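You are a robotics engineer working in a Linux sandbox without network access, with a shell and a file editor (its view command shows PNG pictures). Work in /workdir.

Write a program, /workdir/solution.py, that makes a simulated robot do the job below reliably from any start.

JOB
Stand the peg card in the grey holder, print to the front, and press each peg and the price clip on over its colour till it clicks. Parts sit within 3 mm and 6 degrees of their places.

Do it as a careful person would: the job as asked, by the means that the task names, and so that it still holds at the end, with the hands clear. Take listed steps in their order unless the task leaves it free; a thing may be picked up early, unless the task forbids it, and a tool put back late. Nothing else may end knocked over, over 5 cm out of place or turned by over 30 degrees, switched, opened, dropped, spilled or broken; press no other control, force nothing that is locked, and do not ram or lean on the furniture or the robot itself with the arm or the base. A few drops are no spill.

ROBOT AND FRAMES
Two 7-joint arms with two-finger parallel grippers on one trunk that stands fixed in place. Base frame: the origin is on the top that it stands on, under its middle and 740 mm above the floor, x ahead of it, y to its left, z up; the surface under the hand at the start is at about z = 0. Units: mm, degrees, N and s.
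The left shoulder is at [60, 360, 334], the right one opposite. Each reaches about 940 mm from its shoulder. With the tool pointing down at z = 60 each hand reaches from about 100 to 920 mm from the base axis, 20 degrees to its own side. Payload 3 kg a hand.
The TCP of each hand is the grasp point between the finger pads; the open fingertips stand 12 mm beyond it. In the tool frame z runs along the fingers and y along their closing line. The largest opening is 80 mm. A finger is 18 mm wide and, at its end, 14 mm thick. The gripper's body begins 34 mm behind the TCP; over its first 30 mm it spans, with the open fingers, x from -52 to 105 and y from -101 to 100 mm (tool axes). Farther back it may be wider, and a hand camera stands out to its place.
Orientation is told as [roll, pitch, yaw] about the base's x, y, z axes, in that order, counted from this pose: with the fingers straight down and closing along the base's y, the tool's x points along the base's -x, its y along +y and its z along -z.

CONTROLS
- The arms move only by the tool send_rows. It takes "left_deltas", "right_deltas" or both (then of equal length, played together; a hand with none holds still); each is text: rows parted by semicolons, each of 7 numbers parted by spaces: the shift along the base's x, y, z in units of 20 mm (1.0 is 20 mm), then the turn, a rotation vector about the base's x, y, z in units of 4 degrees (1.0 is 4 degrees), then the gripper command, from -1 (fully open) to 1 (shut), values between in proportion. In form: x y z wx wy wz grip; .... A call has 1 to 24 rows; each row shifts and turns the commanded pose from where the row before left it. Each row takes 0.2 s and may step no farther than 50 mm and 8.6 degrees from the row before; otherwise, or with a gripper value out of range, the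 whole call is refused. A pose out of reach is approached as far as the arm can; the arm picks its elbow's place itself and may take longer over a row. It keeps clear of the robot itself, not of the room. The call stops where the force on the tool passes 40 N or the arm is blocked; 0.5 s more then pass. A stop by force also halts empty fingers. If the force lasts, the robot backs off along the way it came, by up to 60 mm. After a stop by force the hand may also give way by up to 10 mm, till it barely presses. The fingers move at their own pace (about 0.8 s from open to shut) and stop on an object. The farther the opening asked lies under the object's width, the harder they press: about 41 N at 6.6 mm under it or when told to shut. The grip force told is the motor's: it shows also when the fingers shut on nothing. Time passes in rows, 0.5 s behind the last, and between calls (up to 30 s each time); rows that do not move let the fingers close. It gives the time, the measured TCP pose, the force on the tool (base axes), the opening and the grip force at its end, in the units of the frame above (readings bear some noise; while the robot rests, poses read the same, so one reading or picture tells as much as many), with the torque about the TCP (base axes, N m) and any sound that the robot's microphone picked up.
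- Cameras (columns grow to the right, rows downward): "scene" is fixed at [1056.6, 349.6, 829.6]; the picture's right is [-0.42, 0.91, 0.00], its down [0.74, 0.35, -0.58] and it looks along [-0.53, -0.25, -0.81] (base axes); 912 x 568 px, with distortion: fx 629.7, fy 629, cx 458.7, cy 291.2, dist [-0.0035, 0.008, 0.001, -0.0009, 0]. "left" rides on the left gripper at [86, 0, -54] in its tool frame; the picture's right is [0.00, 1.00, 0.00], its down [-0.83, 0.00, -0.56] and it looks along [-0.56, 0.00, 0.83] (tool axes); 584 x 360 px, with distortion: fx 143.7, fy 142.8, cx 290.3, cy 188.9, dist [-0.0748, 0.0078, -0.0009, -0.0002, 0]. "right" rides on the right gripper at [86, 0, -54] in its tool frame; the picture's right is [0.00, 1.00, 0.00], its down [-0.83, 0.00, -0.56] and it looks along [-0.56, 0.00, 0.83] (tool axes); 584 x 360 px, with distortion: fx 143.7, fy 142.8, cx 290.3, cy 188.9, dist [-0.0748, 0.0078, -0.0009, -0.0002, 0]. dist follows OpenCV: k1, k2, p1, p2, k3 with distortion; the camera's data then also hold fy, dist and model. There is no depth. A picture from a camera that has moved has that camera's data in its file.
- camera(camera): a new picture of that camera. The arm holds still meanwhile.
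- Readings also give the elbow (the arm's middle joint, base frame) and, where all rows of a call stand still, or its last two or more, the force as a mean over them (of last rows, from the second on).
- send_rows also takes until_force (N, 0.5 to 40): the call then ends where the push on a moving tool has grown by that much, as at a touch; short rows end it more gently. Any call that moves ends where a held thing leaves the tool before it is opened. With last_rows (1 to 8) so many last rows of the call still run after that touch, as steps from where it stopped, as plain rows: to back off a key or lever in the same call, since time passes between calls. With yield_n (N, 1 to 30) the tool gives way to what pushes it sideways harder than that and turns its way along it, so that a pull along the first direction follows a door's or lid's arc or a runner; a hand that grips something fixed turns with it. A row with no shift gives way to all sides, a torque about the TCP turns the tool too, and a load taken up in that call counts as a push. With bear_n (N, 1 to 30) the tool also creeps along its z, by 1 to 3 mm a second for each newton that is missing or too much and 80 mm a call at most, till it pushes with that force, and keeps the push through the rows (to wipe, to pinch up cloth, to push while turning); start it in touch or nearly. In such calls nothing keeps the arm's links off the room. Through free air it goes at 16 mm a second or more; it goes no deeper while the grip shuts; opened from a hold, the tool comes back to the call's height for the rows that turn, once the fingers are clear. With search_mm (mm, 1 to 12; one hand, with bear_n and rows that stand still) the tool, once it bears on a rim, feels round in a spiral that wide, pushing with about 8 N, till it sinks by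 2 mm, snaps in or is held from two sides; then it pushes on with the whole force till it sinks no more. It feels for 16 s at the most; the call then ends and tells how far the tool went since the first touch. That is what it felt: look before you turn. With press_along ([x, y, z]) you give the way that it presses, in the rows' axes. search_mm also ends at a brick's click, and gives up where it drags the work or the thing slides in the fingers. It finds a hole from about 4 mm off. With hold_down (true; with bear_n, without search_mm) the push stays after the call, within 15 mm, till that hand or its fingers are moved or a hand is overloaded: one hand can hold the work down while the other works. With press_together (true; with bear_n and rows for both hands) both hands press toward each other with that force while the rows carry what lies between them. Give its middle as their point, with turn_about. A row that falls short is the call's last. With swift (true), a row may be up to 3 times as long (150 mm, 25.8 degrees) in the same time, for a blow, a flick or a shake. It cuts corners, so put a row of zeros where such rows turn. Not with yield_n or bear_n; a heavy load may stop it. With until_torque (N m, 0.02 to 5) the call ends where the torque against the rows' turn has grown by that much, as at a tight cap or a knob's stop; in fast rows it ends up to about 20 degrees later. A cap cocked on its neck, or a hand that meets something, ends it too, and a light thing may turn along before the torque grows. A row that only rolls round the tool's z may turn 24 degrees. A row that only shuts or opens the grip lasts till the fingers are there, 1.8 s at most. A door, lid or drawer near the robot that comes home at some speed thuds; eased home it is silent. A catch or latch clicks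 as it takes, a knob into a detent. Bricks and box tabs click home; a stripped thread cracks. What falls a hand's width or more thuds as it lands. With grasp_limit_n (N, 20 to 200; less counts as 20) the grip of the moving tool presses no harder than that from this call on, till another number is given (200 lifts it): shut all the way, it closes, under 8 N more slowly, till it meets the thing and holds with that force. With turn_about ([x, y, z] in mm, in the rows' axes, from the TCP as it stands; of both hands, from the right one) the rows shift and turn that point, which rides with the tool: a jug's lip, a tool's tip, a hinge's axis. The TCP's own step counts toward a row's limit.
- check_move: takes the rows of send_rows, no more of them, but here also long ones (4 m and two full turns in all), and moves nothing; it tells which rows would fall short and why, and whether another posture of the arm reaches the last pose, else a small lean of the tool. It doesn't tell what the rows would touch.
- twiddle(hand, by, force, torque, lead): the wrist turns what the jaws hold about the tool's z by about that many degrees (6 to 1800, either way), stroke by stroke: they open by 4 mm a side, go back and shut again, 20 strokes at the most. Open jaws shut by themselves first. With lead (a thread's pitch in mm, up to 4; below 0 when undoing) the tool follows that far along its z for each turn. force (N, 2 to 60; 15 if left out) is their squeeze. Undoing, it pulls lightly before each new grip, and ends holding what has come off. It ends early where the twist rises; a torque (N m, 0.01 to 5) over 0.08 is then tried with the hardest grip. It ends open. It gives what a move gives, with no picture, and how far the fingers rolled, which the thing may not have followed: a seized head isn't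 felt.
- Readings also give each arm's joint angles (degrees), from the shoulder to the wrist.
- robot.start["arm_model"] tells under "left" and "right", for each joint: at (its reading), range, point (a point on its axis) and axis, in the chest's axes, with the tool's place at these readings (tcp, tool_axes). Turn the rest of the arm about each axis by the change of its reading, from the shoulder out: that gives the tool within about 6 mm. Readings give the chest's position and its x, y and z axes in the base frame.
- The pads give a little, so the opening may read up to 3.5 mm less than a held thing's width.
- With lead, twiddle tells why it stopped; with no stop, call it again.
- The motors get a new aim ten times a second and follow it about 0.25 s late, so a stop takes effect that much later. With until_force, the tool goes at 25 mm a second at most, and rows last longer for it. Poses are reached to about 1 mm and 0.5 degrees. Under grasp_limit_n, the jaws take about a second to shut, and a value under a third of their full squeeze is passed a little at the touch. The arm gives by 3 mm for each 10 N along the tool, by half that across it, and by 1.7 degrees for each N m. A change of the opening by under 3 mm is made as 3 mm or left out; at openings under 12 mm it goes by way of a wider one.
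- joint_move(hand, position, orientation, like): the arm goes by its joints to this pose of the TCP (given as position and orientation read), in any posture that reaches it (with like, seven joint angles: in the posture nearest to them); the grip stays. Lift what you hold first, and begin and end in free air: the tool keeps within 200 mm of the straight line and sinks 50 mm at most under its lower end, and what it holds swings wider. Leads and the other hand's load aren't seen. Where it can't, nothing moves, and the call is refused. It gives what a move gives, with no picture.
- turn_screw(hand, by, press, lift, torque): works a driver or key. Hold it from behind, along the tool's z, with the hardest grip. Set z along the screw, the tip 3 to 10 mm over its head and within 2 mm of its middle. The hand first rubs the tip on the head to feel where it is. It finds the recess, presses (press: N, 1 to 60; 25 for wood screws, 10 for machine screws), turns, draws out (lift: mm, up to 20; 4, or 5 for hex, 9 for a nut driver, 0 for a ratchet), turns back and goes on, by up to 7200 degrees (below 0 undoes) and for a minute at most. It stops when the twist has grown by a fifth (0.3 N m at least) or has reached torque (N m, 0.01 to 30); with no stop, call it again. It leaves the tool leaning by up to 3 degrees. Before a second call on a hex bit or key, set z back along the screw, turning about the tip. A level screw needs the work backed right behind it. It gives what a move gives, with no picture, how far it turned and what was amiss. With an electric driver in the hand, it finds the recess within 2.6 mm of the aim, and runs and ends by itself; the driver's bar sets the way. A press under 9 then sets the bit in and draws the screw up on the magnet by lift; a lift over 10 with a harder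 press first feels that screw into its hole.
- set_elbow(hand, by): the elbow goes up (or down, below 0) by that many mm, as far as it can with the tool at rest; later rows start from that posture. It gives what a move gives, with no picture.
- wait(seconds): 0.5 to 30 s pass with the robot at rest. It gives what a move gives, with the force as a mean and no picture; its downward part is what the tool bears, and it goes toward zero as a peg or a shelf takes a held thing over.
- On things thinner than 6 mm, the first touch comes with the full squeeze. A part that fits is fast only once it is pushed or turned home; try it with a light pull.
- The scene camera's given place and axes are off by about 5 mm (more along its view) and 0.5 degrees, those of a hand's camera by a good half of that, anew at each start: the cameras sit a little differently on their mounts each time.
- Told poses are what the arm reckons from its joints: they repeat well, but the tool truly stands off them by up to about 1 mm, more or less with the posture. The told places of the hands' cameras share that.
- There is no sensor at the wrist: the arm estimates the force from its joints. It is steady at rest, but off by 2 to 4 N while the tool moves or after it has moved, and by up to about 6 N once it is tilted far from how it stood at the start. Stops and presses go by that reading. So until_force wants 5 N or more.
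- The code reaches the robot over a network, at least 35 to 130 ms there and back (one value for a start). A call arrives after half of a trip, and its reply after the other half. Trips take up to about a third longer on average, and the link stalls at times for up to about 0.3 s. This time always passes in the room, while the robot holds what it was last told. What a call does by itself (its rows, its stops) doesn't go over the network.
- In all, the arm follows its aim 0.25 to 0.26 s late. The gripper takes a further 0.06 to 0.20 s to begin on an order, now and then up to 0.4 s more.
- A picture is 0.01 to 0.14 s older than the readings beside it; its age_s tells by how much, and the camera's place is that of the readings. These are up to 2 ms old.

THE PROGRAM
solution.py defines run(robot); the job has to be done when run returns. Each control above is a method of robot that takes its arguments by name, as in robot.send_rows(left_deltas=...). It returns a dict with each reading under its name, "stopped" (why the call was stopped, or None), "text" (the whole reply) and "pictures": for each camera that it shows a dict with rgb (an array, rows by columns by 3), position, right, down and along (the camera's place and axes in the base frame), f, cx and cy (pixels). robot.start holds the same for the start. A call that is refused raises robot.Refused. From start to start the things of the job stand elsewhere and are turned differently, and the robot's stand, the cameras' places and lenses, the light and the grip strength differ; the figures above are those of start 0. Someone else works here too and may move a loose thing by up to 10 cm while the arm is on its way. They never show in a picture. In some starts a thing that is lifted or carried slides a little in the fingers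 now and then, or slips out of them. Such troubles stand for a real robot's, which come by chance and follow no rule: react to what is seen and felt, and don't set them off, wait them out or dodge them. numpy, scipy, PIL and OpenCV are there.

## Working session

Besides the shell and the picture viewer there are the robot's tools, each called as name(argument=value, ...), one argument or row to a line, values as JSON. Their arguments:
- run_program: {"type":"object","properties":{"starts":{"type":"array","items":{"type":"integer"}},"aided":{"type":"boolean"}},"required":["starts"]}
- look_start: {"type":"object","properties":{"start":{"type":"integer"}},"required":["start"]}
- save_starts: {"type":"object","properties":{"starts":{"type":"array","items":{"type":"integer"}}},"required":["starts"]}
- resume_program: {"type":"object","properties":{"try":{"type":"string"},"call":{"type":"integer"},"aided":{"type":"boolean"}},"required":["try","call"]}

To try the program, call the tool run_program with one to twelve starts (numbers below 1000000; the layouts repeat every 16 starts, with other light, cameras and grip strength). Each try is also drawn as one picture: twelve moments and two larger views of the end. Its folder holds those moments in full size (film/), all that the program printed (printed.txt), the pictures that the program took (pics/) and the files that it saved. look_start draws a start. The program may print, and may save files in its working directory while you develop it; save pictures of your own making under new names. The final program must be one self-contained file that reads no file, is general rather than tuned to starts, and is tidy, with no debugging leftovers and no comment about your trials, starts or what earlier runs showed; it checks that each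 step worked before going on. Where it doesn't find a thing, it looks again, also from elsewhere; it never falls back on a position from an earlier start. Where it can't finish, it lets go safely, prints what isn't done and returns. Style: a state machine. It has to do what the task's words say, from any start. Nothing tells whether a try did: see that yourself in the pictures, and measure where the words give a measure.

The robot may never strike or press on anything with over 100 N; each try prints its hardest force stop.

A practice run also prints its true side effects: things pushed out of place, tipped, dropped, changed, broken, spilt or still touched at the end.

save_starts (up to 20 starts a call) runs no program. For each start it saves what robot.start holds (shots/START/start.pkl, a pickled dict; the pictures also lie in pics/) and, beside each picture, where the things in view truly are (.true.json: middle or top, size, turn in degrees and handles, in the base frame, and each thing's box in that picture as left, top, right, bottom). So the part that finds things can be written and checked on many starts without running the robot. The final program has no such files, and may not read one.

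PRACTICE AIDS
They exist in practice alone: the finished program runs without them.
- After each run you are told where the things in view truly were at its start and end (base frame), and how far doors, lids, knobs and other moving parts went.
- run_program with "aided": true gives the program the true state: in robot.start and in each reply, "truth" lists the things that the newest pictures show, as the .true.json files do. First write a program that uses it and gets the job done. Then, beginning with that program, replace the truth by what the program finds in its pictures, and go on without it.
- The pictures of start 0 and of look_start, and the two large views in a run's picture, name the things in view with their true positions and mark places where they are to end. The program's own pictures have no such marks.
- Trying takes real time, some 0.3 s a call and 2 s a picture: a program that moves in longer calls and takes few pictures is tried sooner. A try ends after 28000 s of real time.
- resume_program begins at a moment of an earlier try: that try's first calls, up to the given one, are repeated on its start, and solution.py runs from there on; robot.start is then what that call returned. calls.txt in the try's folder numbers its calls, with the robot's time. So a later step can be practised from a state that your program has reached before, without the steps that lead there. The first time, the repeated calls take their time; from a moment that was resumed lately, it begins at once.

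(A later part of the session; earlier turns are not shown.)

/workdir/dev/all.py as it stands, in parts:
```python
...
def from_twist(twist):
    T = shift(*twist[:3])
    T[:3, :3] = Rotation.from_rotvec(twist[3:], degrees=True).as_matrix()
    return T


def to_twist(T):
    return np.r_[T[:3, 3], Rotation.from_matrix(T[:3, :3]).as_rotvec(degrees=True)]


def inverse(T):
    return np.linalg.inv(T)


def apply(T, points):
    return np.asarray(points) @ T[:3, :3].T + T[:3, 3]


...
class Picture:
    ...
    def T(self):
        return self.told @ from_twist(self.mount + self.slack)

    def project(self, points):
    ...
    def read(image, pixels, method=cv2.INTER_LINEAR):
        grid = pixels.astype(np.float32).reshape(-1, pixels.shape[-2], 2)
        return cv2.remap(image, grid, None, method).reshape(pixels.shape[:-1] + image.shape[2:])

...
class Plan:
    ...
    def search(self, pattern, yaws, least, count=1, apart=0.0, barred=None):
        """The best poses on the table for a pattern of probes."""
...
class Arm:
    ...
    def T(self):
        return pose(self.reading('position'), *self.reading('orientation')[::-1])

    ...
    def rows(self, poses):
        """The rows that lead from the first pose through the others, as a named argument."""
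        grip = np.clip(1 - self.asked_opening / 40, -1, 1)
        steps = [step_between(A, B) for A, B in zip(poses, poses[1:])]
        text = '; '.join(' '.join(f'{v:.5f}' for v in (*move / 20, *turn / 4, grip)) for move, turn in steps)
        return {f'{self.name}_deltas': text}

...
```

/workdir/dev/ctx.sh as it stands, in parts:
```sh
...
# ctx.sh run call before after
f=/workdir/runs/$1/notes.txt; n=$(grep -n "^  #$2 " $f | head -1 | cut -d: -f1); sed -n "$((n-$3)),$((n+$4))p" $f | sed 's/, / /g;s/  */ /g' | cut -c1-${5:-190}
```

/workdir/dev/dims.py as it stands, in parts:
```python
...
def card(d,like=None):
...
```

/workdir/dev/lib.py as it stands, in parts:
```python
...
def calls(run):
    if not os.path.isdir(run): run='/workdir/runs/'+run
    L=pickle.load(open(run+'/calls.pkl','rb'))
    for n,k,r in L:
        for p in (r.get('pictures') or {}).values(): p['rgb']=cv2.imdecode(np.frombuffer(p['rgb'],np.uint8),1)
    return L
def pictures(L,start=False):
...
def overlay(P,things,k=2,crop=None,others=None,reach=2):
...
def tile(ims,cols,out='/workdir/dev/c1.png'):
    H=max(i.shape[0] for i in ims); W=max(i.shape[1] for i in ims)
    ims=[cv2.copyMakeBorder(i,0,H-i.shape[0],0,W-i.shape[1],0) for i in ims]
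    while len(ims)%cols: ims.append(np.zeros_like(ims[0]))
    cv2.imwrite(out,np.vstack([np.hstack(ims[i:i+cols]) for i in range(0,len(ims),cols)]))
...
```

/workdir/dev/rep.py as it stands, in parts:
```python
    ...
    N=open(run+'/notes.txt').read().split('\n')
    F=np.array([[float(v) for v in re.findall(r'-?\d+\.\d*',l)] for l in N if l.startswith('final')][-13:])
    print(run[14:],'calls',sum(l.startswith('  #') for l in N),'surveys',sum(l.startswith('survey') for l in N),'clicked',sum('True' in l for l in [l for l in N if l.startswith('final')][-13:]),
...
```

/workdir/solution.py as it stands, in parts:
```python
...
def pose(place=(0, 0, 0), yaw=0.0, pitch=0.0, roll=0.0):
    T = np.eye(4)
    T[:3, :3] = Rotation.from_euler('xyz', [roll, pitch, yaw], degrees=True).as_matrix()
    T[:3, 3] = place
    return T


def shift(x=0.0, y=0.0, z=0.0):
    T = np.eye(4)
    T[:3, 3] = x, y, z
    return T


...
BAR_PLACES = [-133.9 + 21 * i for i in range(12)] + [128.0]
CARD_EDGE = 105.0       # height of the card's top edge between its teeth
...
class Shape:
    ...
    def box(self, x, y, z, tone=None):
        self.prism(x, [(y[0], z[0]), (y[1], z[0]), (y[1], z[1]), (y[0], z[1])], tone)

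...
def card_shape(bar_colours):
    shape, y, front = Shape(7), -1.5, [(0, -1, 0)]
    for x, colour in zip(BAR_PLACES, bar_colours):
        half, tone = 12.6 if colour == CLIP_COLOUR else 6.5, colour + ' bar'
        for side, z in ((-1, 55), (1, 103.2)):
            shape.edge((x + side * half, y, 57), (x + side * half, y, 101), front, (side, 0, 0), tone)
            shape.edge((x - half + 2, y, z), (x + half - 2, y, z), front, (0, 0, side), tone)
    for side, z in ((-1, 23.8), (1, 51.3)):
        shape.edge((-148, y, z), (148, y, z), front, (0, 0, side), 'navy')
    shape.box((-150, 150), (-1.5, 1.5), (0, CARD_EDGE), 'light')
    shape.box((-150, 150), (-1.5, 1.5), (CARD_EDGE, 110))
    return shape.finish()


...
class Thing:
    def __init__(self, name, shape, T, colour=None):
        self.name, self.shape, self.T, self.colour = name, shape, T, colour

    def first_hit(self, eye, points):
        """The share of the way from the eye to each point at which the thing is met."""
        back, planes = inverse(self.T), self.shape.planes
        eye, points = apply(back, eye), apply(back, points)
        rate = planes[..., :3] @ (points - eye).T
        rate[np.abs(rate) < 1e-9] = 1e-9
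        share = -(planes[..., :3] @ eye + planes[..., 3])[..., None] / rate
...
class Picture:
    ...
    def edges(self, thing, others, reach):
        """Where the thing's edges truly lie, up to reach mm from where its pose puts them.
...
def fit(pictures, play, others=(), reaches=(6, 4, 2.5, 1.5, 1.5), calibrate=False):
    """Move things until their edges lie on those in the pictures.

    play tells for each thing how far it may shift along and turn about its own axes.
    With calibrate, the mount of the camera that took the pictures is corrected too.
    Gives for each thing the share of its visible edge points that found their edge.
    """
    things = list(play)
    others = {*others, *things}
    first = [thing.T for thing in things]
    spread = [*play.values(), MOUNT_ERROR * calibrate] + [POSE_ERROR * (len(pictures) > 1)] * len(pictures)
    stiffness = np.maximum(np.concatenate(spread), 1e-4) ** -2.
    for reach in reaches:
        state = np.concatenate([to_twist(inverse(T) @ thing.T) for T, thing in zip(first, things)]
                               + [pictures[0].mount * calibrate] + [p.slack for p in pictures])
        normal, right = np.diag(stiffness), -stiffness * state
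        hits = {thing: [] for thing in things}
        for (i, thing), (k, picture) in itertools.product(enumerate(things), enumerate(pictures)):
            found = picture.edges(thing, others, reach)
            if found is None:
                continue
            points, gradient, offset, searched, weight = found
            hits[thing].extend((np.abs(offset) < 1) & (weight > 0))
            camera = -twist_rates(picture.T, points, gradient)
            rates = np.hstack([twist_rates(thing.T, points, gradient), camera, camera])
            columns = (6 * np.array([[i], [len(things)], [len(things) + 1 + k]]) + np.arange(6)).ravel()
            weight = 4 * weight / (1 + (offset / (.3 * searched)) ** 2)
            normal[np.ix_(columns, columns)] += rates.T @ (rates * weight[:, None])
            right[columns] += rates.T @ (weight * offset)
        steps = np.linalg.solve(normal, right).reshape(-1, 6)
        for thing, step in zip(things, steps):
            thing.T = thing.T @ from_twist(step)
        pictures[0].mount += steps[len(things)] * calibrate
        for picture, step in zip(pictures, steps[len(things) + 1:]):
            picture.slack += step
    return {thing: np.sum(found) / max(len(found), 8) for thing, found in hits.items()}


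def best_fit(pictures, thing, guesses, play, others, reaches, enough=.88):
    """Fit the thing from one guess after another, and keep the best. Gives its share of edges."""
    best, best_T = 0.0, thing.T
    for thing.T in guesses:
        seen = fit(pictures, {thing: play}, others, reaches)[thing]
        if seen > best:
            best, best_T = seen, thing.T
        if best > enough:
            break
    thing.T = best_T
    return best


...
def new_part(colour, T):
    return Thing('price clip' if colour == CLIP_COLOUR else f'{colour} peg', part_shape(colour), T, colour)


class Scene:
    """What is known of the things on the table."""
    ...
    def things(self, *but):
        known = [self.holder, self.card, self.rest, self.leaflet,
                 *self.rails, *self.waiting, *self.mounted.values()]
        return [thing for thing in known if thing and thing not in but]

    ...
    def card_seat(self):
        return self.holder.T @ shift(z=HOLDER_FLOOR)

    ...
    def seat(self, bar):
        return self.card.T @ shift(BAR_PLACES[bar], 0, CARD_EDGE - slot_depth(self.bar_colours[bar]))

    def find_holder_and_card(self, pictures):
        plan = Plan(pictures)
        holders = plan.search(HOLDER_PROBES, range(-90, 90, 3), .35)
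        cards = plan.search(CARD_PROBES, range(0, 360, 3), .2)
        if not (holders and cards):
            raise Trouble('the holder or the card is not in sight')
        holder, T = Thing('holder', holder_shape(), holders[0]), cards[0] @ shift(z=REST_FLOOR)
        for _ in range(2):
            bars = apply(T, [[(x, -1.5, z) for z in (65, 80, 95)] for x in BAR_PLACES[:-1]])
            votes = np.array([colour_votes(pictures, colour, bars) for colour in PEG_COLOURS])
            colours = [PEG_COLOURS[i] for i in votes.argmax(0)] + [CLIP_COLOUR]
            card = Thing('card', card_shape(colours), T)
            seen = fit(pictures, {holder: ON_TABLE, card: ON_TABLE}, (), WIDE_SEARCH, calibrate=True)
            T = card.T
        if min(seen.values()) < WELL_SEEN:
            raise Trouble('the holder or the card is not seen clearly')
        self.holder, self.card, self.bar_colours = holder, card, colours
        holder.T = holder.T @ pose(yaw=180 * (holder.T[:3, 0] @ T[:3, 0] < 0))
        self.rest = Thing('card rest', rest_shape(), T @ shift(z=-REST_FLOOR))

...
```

```bash
cd /workdir/dev && cat > t.py <<'E'
from lib import *
import re
for run in sorted(glob.glob('/workdir/runs/015*')):
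    N=open(run+'/notes.txt').read().split('\n'); out=[]
    for i,l in enumerate(N):
        if l.startswith('hover'):
            v=np.array([float(v) for v in re.findall(r'-?\d+\.\d*',l)]); T=from_twist(v[-6:])
            out.append('%s%s%d'%(N[i-1].split()[-1][0],'A' if abs(T[0,1])>.5 else '',-np.degrees(np.arcsin(T[2,0])).round()))
        if l.startswith('press'): out[-1]+='(%s)'%','.join(l.split()[1:]).replace('snap,','')
    print(run[-7:],' '.join(out))
L=pickle.load(open('/workdir/runs/015_start18/calls.pkl','rb'))
for i in (0,20,60,100,150,200,250,294,296,297,298):
    while 'right_joint angles' not in L[i][2]: i+=1
    print(i,L[i][2]['right_joint angles'],L[i][2]['right_elbow'])
print(L[298][2]['text'][:400])
E
python t.py
```

```text
start16 l0(-0.3,17) l0(-0.7,13) l0(-0.9,26) l0(-0.9,17) l18(-0.8,22) l0(-0.8,21) r0(-0.7,6) r0(-0.8,14) r10(-1.1,17) l10(-0.0,21) r46(-0.9,16) r0(-1.0,21) r10(-1.0,24)
start17 r0(-0.7,20) r18(-0.9,21) r0(-1.2,19) r0(-1.1,22) r0(-1.2,22) r25(-1.1,17) r0(-1.0,22) r10(-1.0,15) r0(-0.8,18) r46(-0.7,17) l0(-1.0,23) r10(-1.2,20) l18(-1.3,22)
start18 r0(-1.4,28) r18(-1.1,25) r0(-2.0,26) r10(-0.9,16) r0(-1.1,27) r25(-0.7,18) r39(-1.1,20) r10(-1.8,19) rA0(11.1,16)(-0.7,20) rA0(-1.1,15) r0(-1.0,20)
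start23 r0(-0.7,18) r10(-0.9,17) r0(-1.3,25) r0(-0.7,20) r0(-1.0,21) r18(-0.8,21) r0(-0.8,14) r0(-1.1,22) r0(-0.8,20) r39(-0.9,16) r25(-1.0,27) r0(-0.9,12) r0(-1.1,24)
start24 r0(-1.2,15) r25(-0.8,19) r0(-1.0,12) r18(-1.0,29) r10(-0.6,16) r32(-0.6,19) r0(-0.7,14) rA0(11.3,16)(-1.1,25) r46(-0.7,17) lA0(10.5,5)(-1.1,15) l0 l10(-1.3,18) rA0(9.7,14)(-1.5,24) r18(20.4,33)
start28 r0(-0.9,23) r18(-1.1,22) r0(-1.0,15) r0(-1.0,15) r0(-0.7,20) r32(-0.6,20) r0(-1.7,20) r0(-1.4,14) rA0(10.0,15)(-1.6,23) l10(-1.4,14) l0(-1.5,12) lA0(10.3,14)(-1.7,23) l0(-1.5,26)
start29 r0(-0.7,27) r0(-0.7,18) r0(-1.1,25) r0(-0.6,14) r0(-0.7,21) r0(-0.2,11) r0(-0.5,14) r0(-0.2,18) r10(-0.3,24) r10(-0.5,14) r25(-0.3,27) r0(-0.4,21) l0(0.2,24)
start30 l0(-0.5,13) l0(-0.8,14) l0(-0.8,17) l0(-1.4,18) l10(-0.2,20) l0(-1.0,18) l18(-0.8,18) l0(-0.8,19) l32(-0.8,25) l0(-0.9,17) l18(-0.7,23) l0(-0.6,25)
0 [-11.9, -20.6, 0.3, 147.1, 0.1, 53.4, -11.7] [27.1, -352.8, 659.0]
20 [0.9, -16.6, -0.8, 154.0, 34.4, 48.0, -114.3] [49.0, -361.0, 660.1]
60 [-5.4, -31.2, 55.9, 160.3, 40.8, 44.3, 15.0] [-57.1, -280.0, 628.0]
100 [-50.8, -15.1, 91.9, 149.5, 37.7, 50.5, 9.4] [70.0, -242.0, 637.9]
150 [-60.4, -12.5, 99.7, 148.5, 32.5, 40.8, 11.9] [90.1, -248.1, 639.9]
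201 [-57.5, -41.8, 41.2, 125.2, 25.7, 89.4, -24.8] [17.1, -191.8, 611.0]
250 [-53.7, 44.9, 83.0, 141.5, -74.2, 48.6, -96.8] [261.9, -497.0, 550.9]
294 [-52.0, 48.8, 83.7, 134.0, -60.4, 56.8, -109.3] [275.0, -501.9, 534.9]
296 [-100.1, 39.9, 131.1, 120.3, -29.7, 87.9, -35.6] [93.1, -530.1, 611.0]
297 [-126.5, 40.1, 141.3, 126.1, -23.9, 87.3, 23.4] [10.0, -515.0, 617.0]
298 [-163.7, 98.8, 145.5, 117.2, -66.9, 142.8, 67.5] [-237.0, -495.3, 353.0]
time_s: 365.0
left_position: [459.8, 359.8, 470.1]
left_orientation: [-0.2, -0.1, 0.1]
left_ft_force: [-0.5, -0.6, -1.2]
left_wrist_torque: [0.01, 0.01, 0.0]
left_gripper_width: 36.0
left_gripper_force: 0.0
left_joint angles: [13.3, -29.5, -10.5, 127.1, -5.0, 81.9, 5.0]
left_elbow: [-19.0, 394.0, 649.1]
right_position: [-58.0, -741.6, 469.8]
right_orientation: [-0.2, 0.3, -107.1]
right_ft_force: [
```

```bash
cd /workdir/dev && cat > t2.py <<'E'
from lib import *
import re
for run in sorted(glob.glob('/workdir/runs/015*')):
    N=open(run+'/notes.txt').read().split('\n')
    k=0
    for i,l in enumerate(N):
        if l.startswith('inhand'): j=i
        if l.startswith('STATE put_on'): bar=int(l.split()[-1]); st=1
        if l.startswith('STATE press_home'): st=0
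        if l.startswith('press') and st and bar in (1,12):
            h=float(l.split()[-2]); rows=[]
            for m in N[j+1:i]:
                v=[float(v) for v in re.findall(r'-?\d+\.\d*',m)]; rows.append((v[2],v[8],'S' if 'stopped' in m else '*' if 'snap' in m else ''))
            z0=rows[-1][0]-h
            print(run[-7:],bar,' '.join('%.0f:%.0f%s'%(z-z0,f,s) for z,f,s in rows if z-z0<30))
E
python t2.py
```

```text
start16 1 22:1S 22:5 19:8 16:8 14:11 11:11 7:12 4:11 -0:12* -1:14
start16 12 19:3 14:2 11:2 7:2 3:2 0:1 0:8 0:18 -1:23* -1:27
start17 1 20:5 16:4 14:10 12:14 9:13 5:13 2:14 -1:20* -1:24
start17 12 19:0 15:1 12:0 8:2 5:-1 1:0 0:4 -0:10 -0:14 -1:18* -1:22
start18 1 21:8 17:8 15:13 12:18 9:18 6:20 2:18 -1:22* -1:28
start18 12 20:3 15:2 12:2 9:3 5:2 1:1 0:8 0:13 -1:19* -1:22
start23 1 22:1S 21:7 17:7 15:12 14:16 11:16 7:16 4:17 -0:16* -1:18
start23 12 19:1 15:1 12:1 8:2 5:1 1:0 0:6 -0:12 -0:17 -1:21* -1:26
start24 1 20:6 17:5 15:12 14:15 10:14 7:16 2:14 0:16* -1:22
start24 12 21:4 21:12 21:17 21:22 20:31 20:36
start28 1 21:5 17:4 15:10 13:15 8:14 6:14 2:14 -1:16* -1:25
start28 12 19:0 15:1 12:1 8:2 5:0 1:1 -0:5 -0:12 -0:19 -2:23* -2:27
start29 1 21:0S 20:4 16:5 15:9 13:13 9:13 5:13 3:14 -1:14* -1:19
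start29 12 19:3 15:2 12:2 9:1 5:2 2:4 2:8 1:14 1:20 0:24* 0:28
start30 1 21:1S 20:3 16:5 15:9 14:13 9:11 5:11 2:10 -1:12* -1:15
start30 12 19:1 15:1 11:1 8:1 5:1 1:0 1:11 -0:18* -1:26
```

```bash
cd /workdir/dev && cat > t.py <<'E'
from lib import *
import re
for run in sorted(glob.glob('/workdir/runs/015*')):
    N=open(run+'/notes.txt').read().split('\n'); out=[]; G=set()
    for i,l in enumerate(N):
        v=np.array([float(v) for v in re.findall(r'-?\d+\.\d*',l)])
        if l.startswith('hover'): T=from_twist(v[-6:]); nm=l.split()[1][0]
        if l.startswith('inhand'):
            D=T@from_twist(v[1:])@inverse(T); d=apply(D,(0,0,34))-(0,0,34); w=to_twist(D)[3:]
            s=np.sign(T[0,0]+T[1,0]); A=abs(T[0,1])>.5
            out.append('%s%s%s%d:%.1f,%.1f,%.0f'%(nm,N[i-1].split()[-1][0],'A' if A else '',-np.degrees(np.arcsin(T[2,0])).round(),s*d[int(A)],d[2],v[5]))
        m=re.search(r' ([lr]) \[.* w (\d+)\.\d (\d+)',l)
        if m and int(m[3])>10: G.add((m[1],int(m[2])//4*4,int(m[3])//3*3))
    print(run[-2:],' '.join(out)); print('   ',sorted(G))
E
python t.py
```

```text
16 rl0:-0.6,0.4,1 yl0:-0.3,-0.6,3 gl0:-0.5,0.2,0 bl0:1.8,-2.7,2 rl18:-1.0,-0.1,1 yl0:-1.2,-0.2,1 gr0:0.2,0.7,1 br0:-0.6,0.2,-0 rr10:-0.9,0.9,2 yl10:-1.0,0.3,1 gr46:-0.1,0.0,-0 br0:-0.2,1.0,-1 pr10:1.1,-0.1,3
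    [('l', 16, 30), ('r', 0, 30), ('r', 8, 30), ('r', 16, 30)]
17 rr0:-1.9,1.6,-0 yr18:-0.4,0.2,0 gr0:-1.0,0.6,0 br0:-0.8,0.3,-0 rr0:-1.0,1.6,2 rr0:-1.0,1.2,1 yr25:-0.6,0.5,-0 gr0:0.3,0.1,2 gr0:0.7,0.2,2 br10:-0.0,0.0,1 rr0:-1.4,2.0,0 yr46:-0.0,0.3,0 gl0:-0.8,0.6,0 br10:0.5,-0.1,1 pl18:-0.1,-0.9,2
    [('l', 0, 39), ('l', 0, 42), ('l', 8, 39), ('l', 8, 42), ('l', 12, 39), ('l', 12, 42), ('r', 12, 39), ('r', 12, 42), ('r', 16, 39), ('r', 16, 42)]
18 rr0:-0.7,1.3,1 yr18:-0.7,1.0,1 gr0:-0.9,1.7,1 br10:1.0,-0.3,1 rr0:-1.1,1.3,1 yr25:0.1,0.2,0 gr39:-0.3,0.1,-1 br10:0.7,1.4,2 rrA0:-0.3,0.1,0 brA0:1.6,-0.9,1 pr0:0.0,0.5,2
    [('l', 0, 36), ('r', 8, 36), ('r', 12, 36), ('r', 16, 36)]
23 rr0:-1.5,0.5,1 yr10:-0.1,0.1,1 gr0:0.8,0.6,1 br0:-1.1,0.6,1 rr0:-0.8,0.2,1 yr18:0.4,-0.2,0 gr0:-0.6,0.1,0 br0:-0.4,0.8,1 rr0:-1.4,0.9,1 yr39:-0.3,-0.0,0 gr25:0.2,-0.2,0 br0:-2.0,1.0,-0 pr0:1.6,-1.0,3
    [('l', 0, 33), ('r', 8, 33), ('r', 16, 33)]
24 rr0:-1.8,1.9,2 yr25:-0.3,0.3,1 gr0:0.6,-0.0,2 br18:-0.8,0.4,-0 rr10:-0.7,2.0,0 yr32:-0.2,0.2,1 gr0:0.2,-0.2,2 brA0:-0.1,-0.7,0 rr46:-0.9,-0.2,0 ylA0:1.2,-1.1,1 gl10:-0.3,0.4,1 brA0:-0.5,0.4,-1 pr18:0.6,0.0,3
    [('l', 0, 27), ('l', 0, 36), ('l', 8, 36), ('l', 12, 36), ('r', 0, 30), ('r', 8, 36), ('r', 12, 36), ('r', 16, 36)]
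28 rr0:-1.7,1.3,1 yr18:-0.5,0.6,0 gr0:-0.8,0.8,1 br0:-0.6,1.0,1 rr0:-2.5,1.3,-0 yr32:-0.6,0.5,0 gr0:-1.2,0.8,1 br0:-0.3,0.5,2 rrA0:-0.8,0.4,-0 yl10:-1.3,0.7,1 gl0:-1.9,1.2,1 blA0:0.3,0.1,2 blA0:0.6,0.2,2 blA0:1.2,-0.5,2 pl0:-0.7,-0.3,2
    [('l', 0, 24), ('l', 0, 27), ('l', 8, 24), ('l', 8, 27), ('l', 12, 24), ('l', 12, 27), ('l', 16, 24), ('l', 16, 27), ('r', 8, 24), ('r', 8, 27), ('r', 12, 24), ('r', 12, 27), ('r', 16, 24), ('r', 16, 27)]
29 rr0:-0.2,0.7,2 yr0:-0.8,0.3,1 gr0:0.6,-0.7,1 br0:-0.8,-0.3,-0 rr0:0.9,0.3,1 yr0:-0.6,0.0,0 gr0:0.8,-0.4,1 br0:1.0,-0.2,1 rr10:-0.7,0.9,1 yr10:-0.3,0.1,0 gr25:1.1,0.1,1 br0:0.6,-0.6,1 pl0:-1.1,0.9,2
    [('l', 0, 36), ('l', 8, 36), ('r', 12, 36), ('r', 16, 36)]
30 rl0:-1.2,1.9,2 yl0:-0.7,1.7,-0 gl0:0.6,0.5,1 bl0:0.3,0.9,1 rl10:-1.4,1.0,1 yl0:-0.4,0.4,2 gl18:0.4,0.1,1 bl0:-1.1,0.3,2 rl32:0.5,0.2,1 yl0:1.5,-0.6,1 bl18:-0.4,0.8,1 pl0:-0.0,-0.5,3
    [('l', 8, 21), ('l', 8, 24), ('l', 16, 21), ('l', 16, 24), ('r', 0, 21), ('r', 0, 24)]
```

```bash
cd /workdir/dev && cat > t2.py <<'E'
from lib import *
ims=[]
for run,cs in (('015_start24',(538,)),('015_start17',(159,)),('015_start28',(363,))):
    L=calls(run); P={p.call:p for p in pictures(L)}
    for c in cs: ims.append(overlay(P[c],[],3,(190,40,390,300)))
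    if run[-2:]=='24':
        K=[p for p in P.values() if p.cam!='scene'][-1]; u=K.project(np.array([611,-144,5.])).astype(int); x=overlay(K,[],3,(u[0]-100,max(u[1]-100,0),u[0]+100,max(u[1]-100,0)+260))
        y=overlay(P[530],[],3,(190,40,390,300))
    if run[-2:]=='17':
        N=open('/workdir/runs/'+run+'/notes.txt').read().split('\n'); c=[int(N[i-1].split()[0][1:]) for i,l in enumerate(N) if l.startswith('inhand')]; z=overlay(P[c[11]],[],3,(190,40,390,300))
tile(ims+[x,y,z],3)
im=cv2.imread('c1.png'); cv2.imwrite('c1.png',cv2.resize(im,None,fx=.75,fy=.75,interpolation=cv2.INTER_AREA))
E
python t2.py
```

```text
(no output)
```

View /workdir/dev/c1.png

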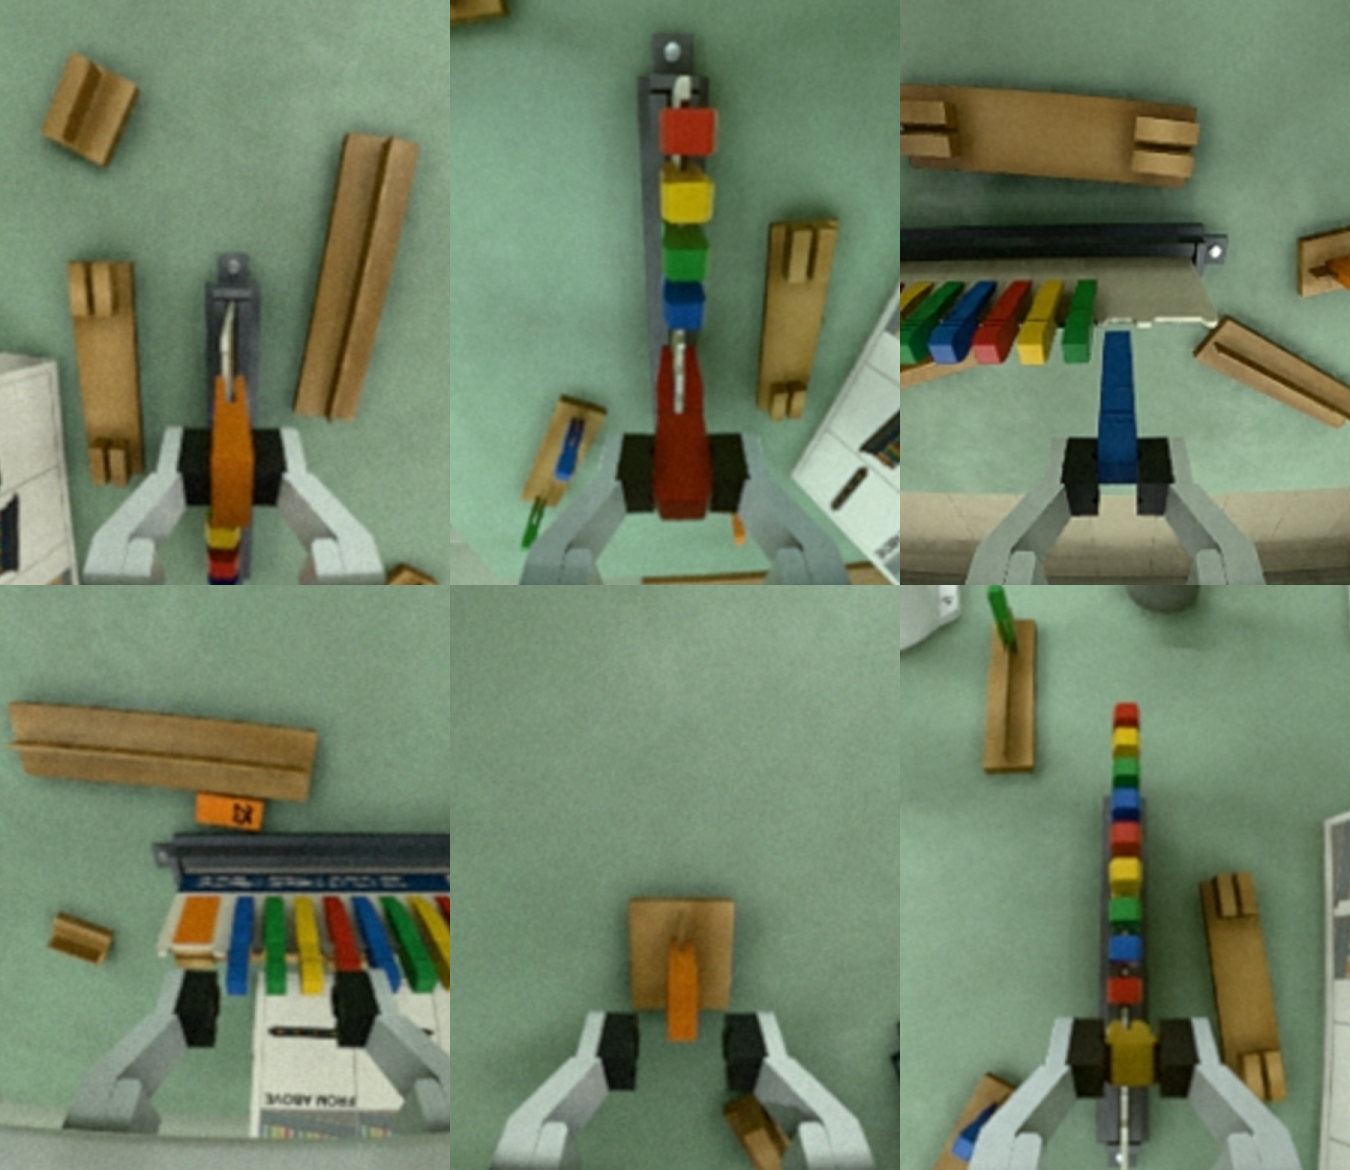

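```bash
cd /workdir && cp -r src dev/src_v1 && cat > dev/ed.py <<'E'
def sub(f,a,b,n=1):
    import glob
    f=glob.glob('/workdir/src/%s*'%f)[0]
    s=open(f).read(); assert a in s,(f,a); open(f,'w').write(s.replace(a,b,n))
def between(f,a,b,new):
    """replace from the start of a up to (not including) b; b None = end of file"""
    import glob
    f=glob.glob('/workdir/src/%s*'%f)[0]
    s=open(f).read(); i=s.index(a); j=len(s) if b is None else s.index(b,i); open(f,'w').write(s[:i]+new+s[j:])
E
cat > dev/build.sh <<'E'
#!/bin/bash
# build.sh final | dev [extra files]
cd /workdir
if [ "$1" = final ]; then cat src/[1-9]*.py | grep -vE '^\s*note\(|# DEV$' > solution.py
else shift; cat src/[1-9]*.py "$@" dev/tap.py > solution.py; fi
python -m py_compile solution.py && wc -l solution.py; rm -rf __pycache__
E
cd dev && python - <<'E'
from ed import *
sub('20','''    shape.box((-150, 150), (-1.5, 1.5), (CARD_EDGE, 110))
''','''    for x in [place - 10.5 for place in BAR_PLACES[:-1]] + [109.5, 146]:
        shape.box((x - 3, x + 3), (-1.5, 1.5), (CARD_EDGE, 110))
''')
sub('20','''        self.name, self.shape, self.T, self.colour = name, shape, T, colour
''','''        self.name, self.shape, self.T, self.colour = name, shape, T, colour
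        self.riders = ()        # things that sit on it and move with it

    def move_to(self, T):
        for rider in self.riders:
            rider.T = T @ inverse(self.T) @ rider.T
        self.T = T
''')
sub('30','''        for (i, thing), (k, picture) in itertools.product(enumerate(things), enumerate(pictures)):
            found = picture.edges(thing, others, reach)
''','''        for (i, thing, piece), (k, picture) in itertools.product(pieces, enumerate(pictures)):
            found = picture.edges(piece, others, reach)
''')
sub('30','''    others = {*others, *things}
''','''    pieces = [(i, thing, piece) for i, thing in enumerate(things) for piece in (thing, *thing.riders)]
    others = {*others, *things}
''')
sub('30','thing.T = thing.T @ from_twist(step)','thing.move_to(thing.T @ from_twist(step))')
sub('30','''    for thing.T in guesses:
''','''    for guess in guesses:
        thing.move_to(guess)
''')
sub('30','    thing.T = best_T\n','    thing.move_to(best_T)\n')
sub('45','''        self.holder, self.card, self.bar_colours = holder, card, colours
''','''        self.holder, self.card, self.bar_colours = holder, card, colours
        card.riders = self.mounted.values()
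''')
E
cat > t.py <<'E'
from lib import *
import re
from multiprocessing import Pool
def f(run):
    L=calls(run); P=[p for p in pictures(L) if p.cam!='scene']; N=open(run+'/notes.txt').read().split('\n')
    S=Scene(); S.find_holder_and_card(P[:4]); byc={p.call:p for p in P}; out=[]
    for i,l in enumerate(N):
        v=np.array([float(v) for v in re.findall(r'-?\d+\.\d*',l)])
        if l.startswith('survey'): byc[int(N[i-1].split()[0][1:])].mount[:]=v[:6]
        if l.startswith('card '): S.card.T=S.card_seat@from_twist(v[1:])
        if l.startswith('STATE put_on'): bar=int(l.split()[-1])
        if l.startswith('press'): S.mounted[bar]=new_part(S.bar_colours[bar],S.seat(bar))
        if l.startswith('inhand'):
            p=byc[int(N[i-1].split()[0][1:])]; c=S.card
            up=S.card_seat@shift((inverse(S.card_seat)@c.T)[0,3]); t0=time.time()
            seen=best_fit([p],c,[c.T]+[up@pose(roll=r) for r in(0,3,-3)],(.3,.2,0,3,0,.15),S.things(),(5,3,2,1.5),.8)
            tr=[t for t in p.truth if t['name']=='peg card']
            pg=[t['centre'][1] for t in p.truth if t['name'].endswith(' peg') and abs(t['centre'][2]-109)<2]
            out.append('%d:%.2f y%.1f/%s h%.1f'%(bar,seen,apply(c.T,(0,0,101))[1],'%.1f'%np.mean(pg) if pg else '-',v[2]))
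    return run[-2:]+' '+' | '.join(out)
with Pool(8) as p: print('\n'.join(p.map(f,sorted(glob.glob('/workdir/runs/015*')))))
E
nproc; OMP_NUM_THREADS=1 python t.py
```

```text
2
16 0:0.92 y49.9/- h-0.1 | 1:0.84 y50.4/50.0 h-0.1 | 2:0.75 y50.1/50.0 h0.1 | 3:0.63 y50.3/50.0 h0.0 | 4:0.63 y50.0/50.0 h0.1 | 5:0.52 y49.7/50.0 h-0.1 | 6:0.86 y49.8/50.0 h0.1 | 7:0.83 y49.4/50.0 h0.6 | 8:0.45 y50.4/50.0 h0.1 | 9:0.82 y49.3/50.0 h-0.1 | 10:0.89 y50.0/50.0 h-0.1 | 11:0.85 y49.8/50.0 h0.4 | 12:0.78 y49.8/50.0 h0.4
17 0:0.98 y-53.3/- h0.5 | 1:0.95 y-52.7/-53.0 h0.4 | 2:0.84 y-52.7/-53.0 h0.0 | 3:0.88 y-52.6/-53.0 h-0.1 | 4:0.78 y-49.2/-50.0 h-0.0 | 4:0.83 y-49.2/-50.0 h-0.2 | 5:0.84 y-52.2/-53.0 h0.5 | 6:0.81 y-49.0/-50.0 h-0.3 | 6:0.81 y-49.1/-50.0 h0.1 | 7:0.79 y-52.0/-53.0 h-0.3 | 8:0.78 y-52.2/-53.0 h0.3 | 9:0.82 y-52.6/-53.0 h-0.1 | 10:0.59 y-53.9/-53.0 h-0.0 | 11:0.75 y-49.0/-50.0 h0.8 | 12:0.62 y-50.9/-50.0 h0.9
18 0:0.58 y-101.5/- h0.2 | 1:0.82 y-98.8/-100.0 h0.1 | 2:0.85 y-102.2/-103.0 h0.2 | 3:0.83 y-102.4/-103.0 h0.6 | 4:0.86 y-102.6/-103.0 h-0.4 | 5:0.90 y-102.2/-103.0 h-0.3 | 6:0.93 y-102.2/-103.0 h0.2 | 7:0.63 y-102.9/-103.0 h0.2 | 8:0.91 y-102.0/-102.0 h0.0 | 11:0.87 y-102.2/-103.0 h-0.0 | 12:0.81 y-102.4/-103.0 h0.1
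23 0:0.73 y-49.6/- h-0.2 | 1:0.77 y-49.8/-50.0 h0.4 | 2:0.84 y-49.5/-50.0 h-0.3 | 3:0.83 y-49.9/-50.0 h0.0 | 4:0.82 y-49.9/-50.0 h0.1 | 5:0.91 y-49.8/-50.0 h0.7 | 6:0.86 y-49.3/-50.0 h0.6 | 7:0.78 y-49.3/-49.1 h-0.4 | 8:0.77 y-49.8/-50.0 h-0.4 | 9:0.78 y-49.3/-50.0 h-0.3 | 10:0.80 y-49.7/-50.0 h-0.6 | 11:0.84 y-49.3/-50.0 h-0.3 | 12:0.82 y-49.5/-50.0 h0.3
24 0:0.77 y-100.3/- h-0.2 | 1:0.84 y-99.8/-100.0 h0.1 | 2:0.82 y-100.0/-100.0 h-0.2 | 3:0.87 y-100.0/-100.0 h0.1 | 4:0.79 y-99.8/-100.0 h-0.4 | 5:0.80 y-99.5/-100.0 h0.3 | 6:0.80 y-99.7/-100.0 h-0.2 | 7:0.91 y-99.7/-100.0 h0.0 | 8:0.85 y-99.3/-100.0 h0.0 | 9:0.89 y-100.3/-100.0 h-0.0 | 10:0.87 y-102.1/-102.0 h-0.7 | 11:0.89 y-102.5/-103.0 h0.0 | 12:0.54 y-100.6/-100.0 h1.1
28 0:1.00 y-50.4/- h-0.3 | 1:0.81 y-50.0/-50.0 h-0.3 | 2:0.82 y-50.1/-50.0 h0.0 | 3:0.84 y-50.7/-50.0 h-0.4 | 4:0.82 y-50.6/-50.0 h0.5 | 5:0.79 y-49.8/-50.0 h-0.1 | 6:0.84 y-50.0/-50.0 h-0.0 | 7:0.85 y-50.3/-50.0 h-0.6 | 8:0.96 y-51.1/-50.0 h0.0 | 9:0.56 y-50.6/-50.0 h-0.1 | 10:0.51 y-51.3/-50.0 h0.1 | 11:0.94 y-53.4/-53.0 h-0.0 | 11:0.93 y-53.7/-53.0 h-0.0 | 11:0.94 y-50.5/-50.0 h0.0 | 12:0.88 y-49.5/-49.7 h0.6
29 0:0.71 y-50.0/- h-0.4 | 1:0.83 y-50.4/-50.0 h-0.1 | 2:0.86 y-50.4/-50.0 h-0.2 | 3:0.89 y-50.4/-50.0 h-0.9 | 4:0.88 y-50.2/-50.0 h-0.4 | 5:0.80 y-50.2/-50.0 h-0.7 | 6:0.81 y-50.5/-50.0 h-0.3 | 7:0.80 y-50.1/-49.0 h-0.1 | 8:0.56 y-49.8/-50.0 h-1.0 | 9:0.79 y-50.0/-49.9 h-0.4 | 10:0.88 y-50.3/-50.0 h0.2 | 11:0.82 y-49.7/-49.1 h-0.3 | 12:0.51 y-50.1/-49.9 h0.1
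30 0:0.68 y50.4/- h0.2 | 1:0.85 y50.7/50.0 h-0.3 | 2:0.86 y50.5/50.0 h-0.0 | 3:0.84 y50.3/50.0 h0.1 | 4:0.52 y49.8/50.0 h0.1 | 5:0.53 y49.8/50.0 h0.3 | 6:0.63 y50.0/50.0 h-0.3 | 7:0.57 y49.8/50.0 h0.3 | 8:0.86 y50.6/50.0 h-0.3 | 9:0.87 y50.6/50.0 h0.4 | 11:0.41 y49.5/50.0 h-0.3 | 12:0.41 y49.4/50.0 h-0.2
```

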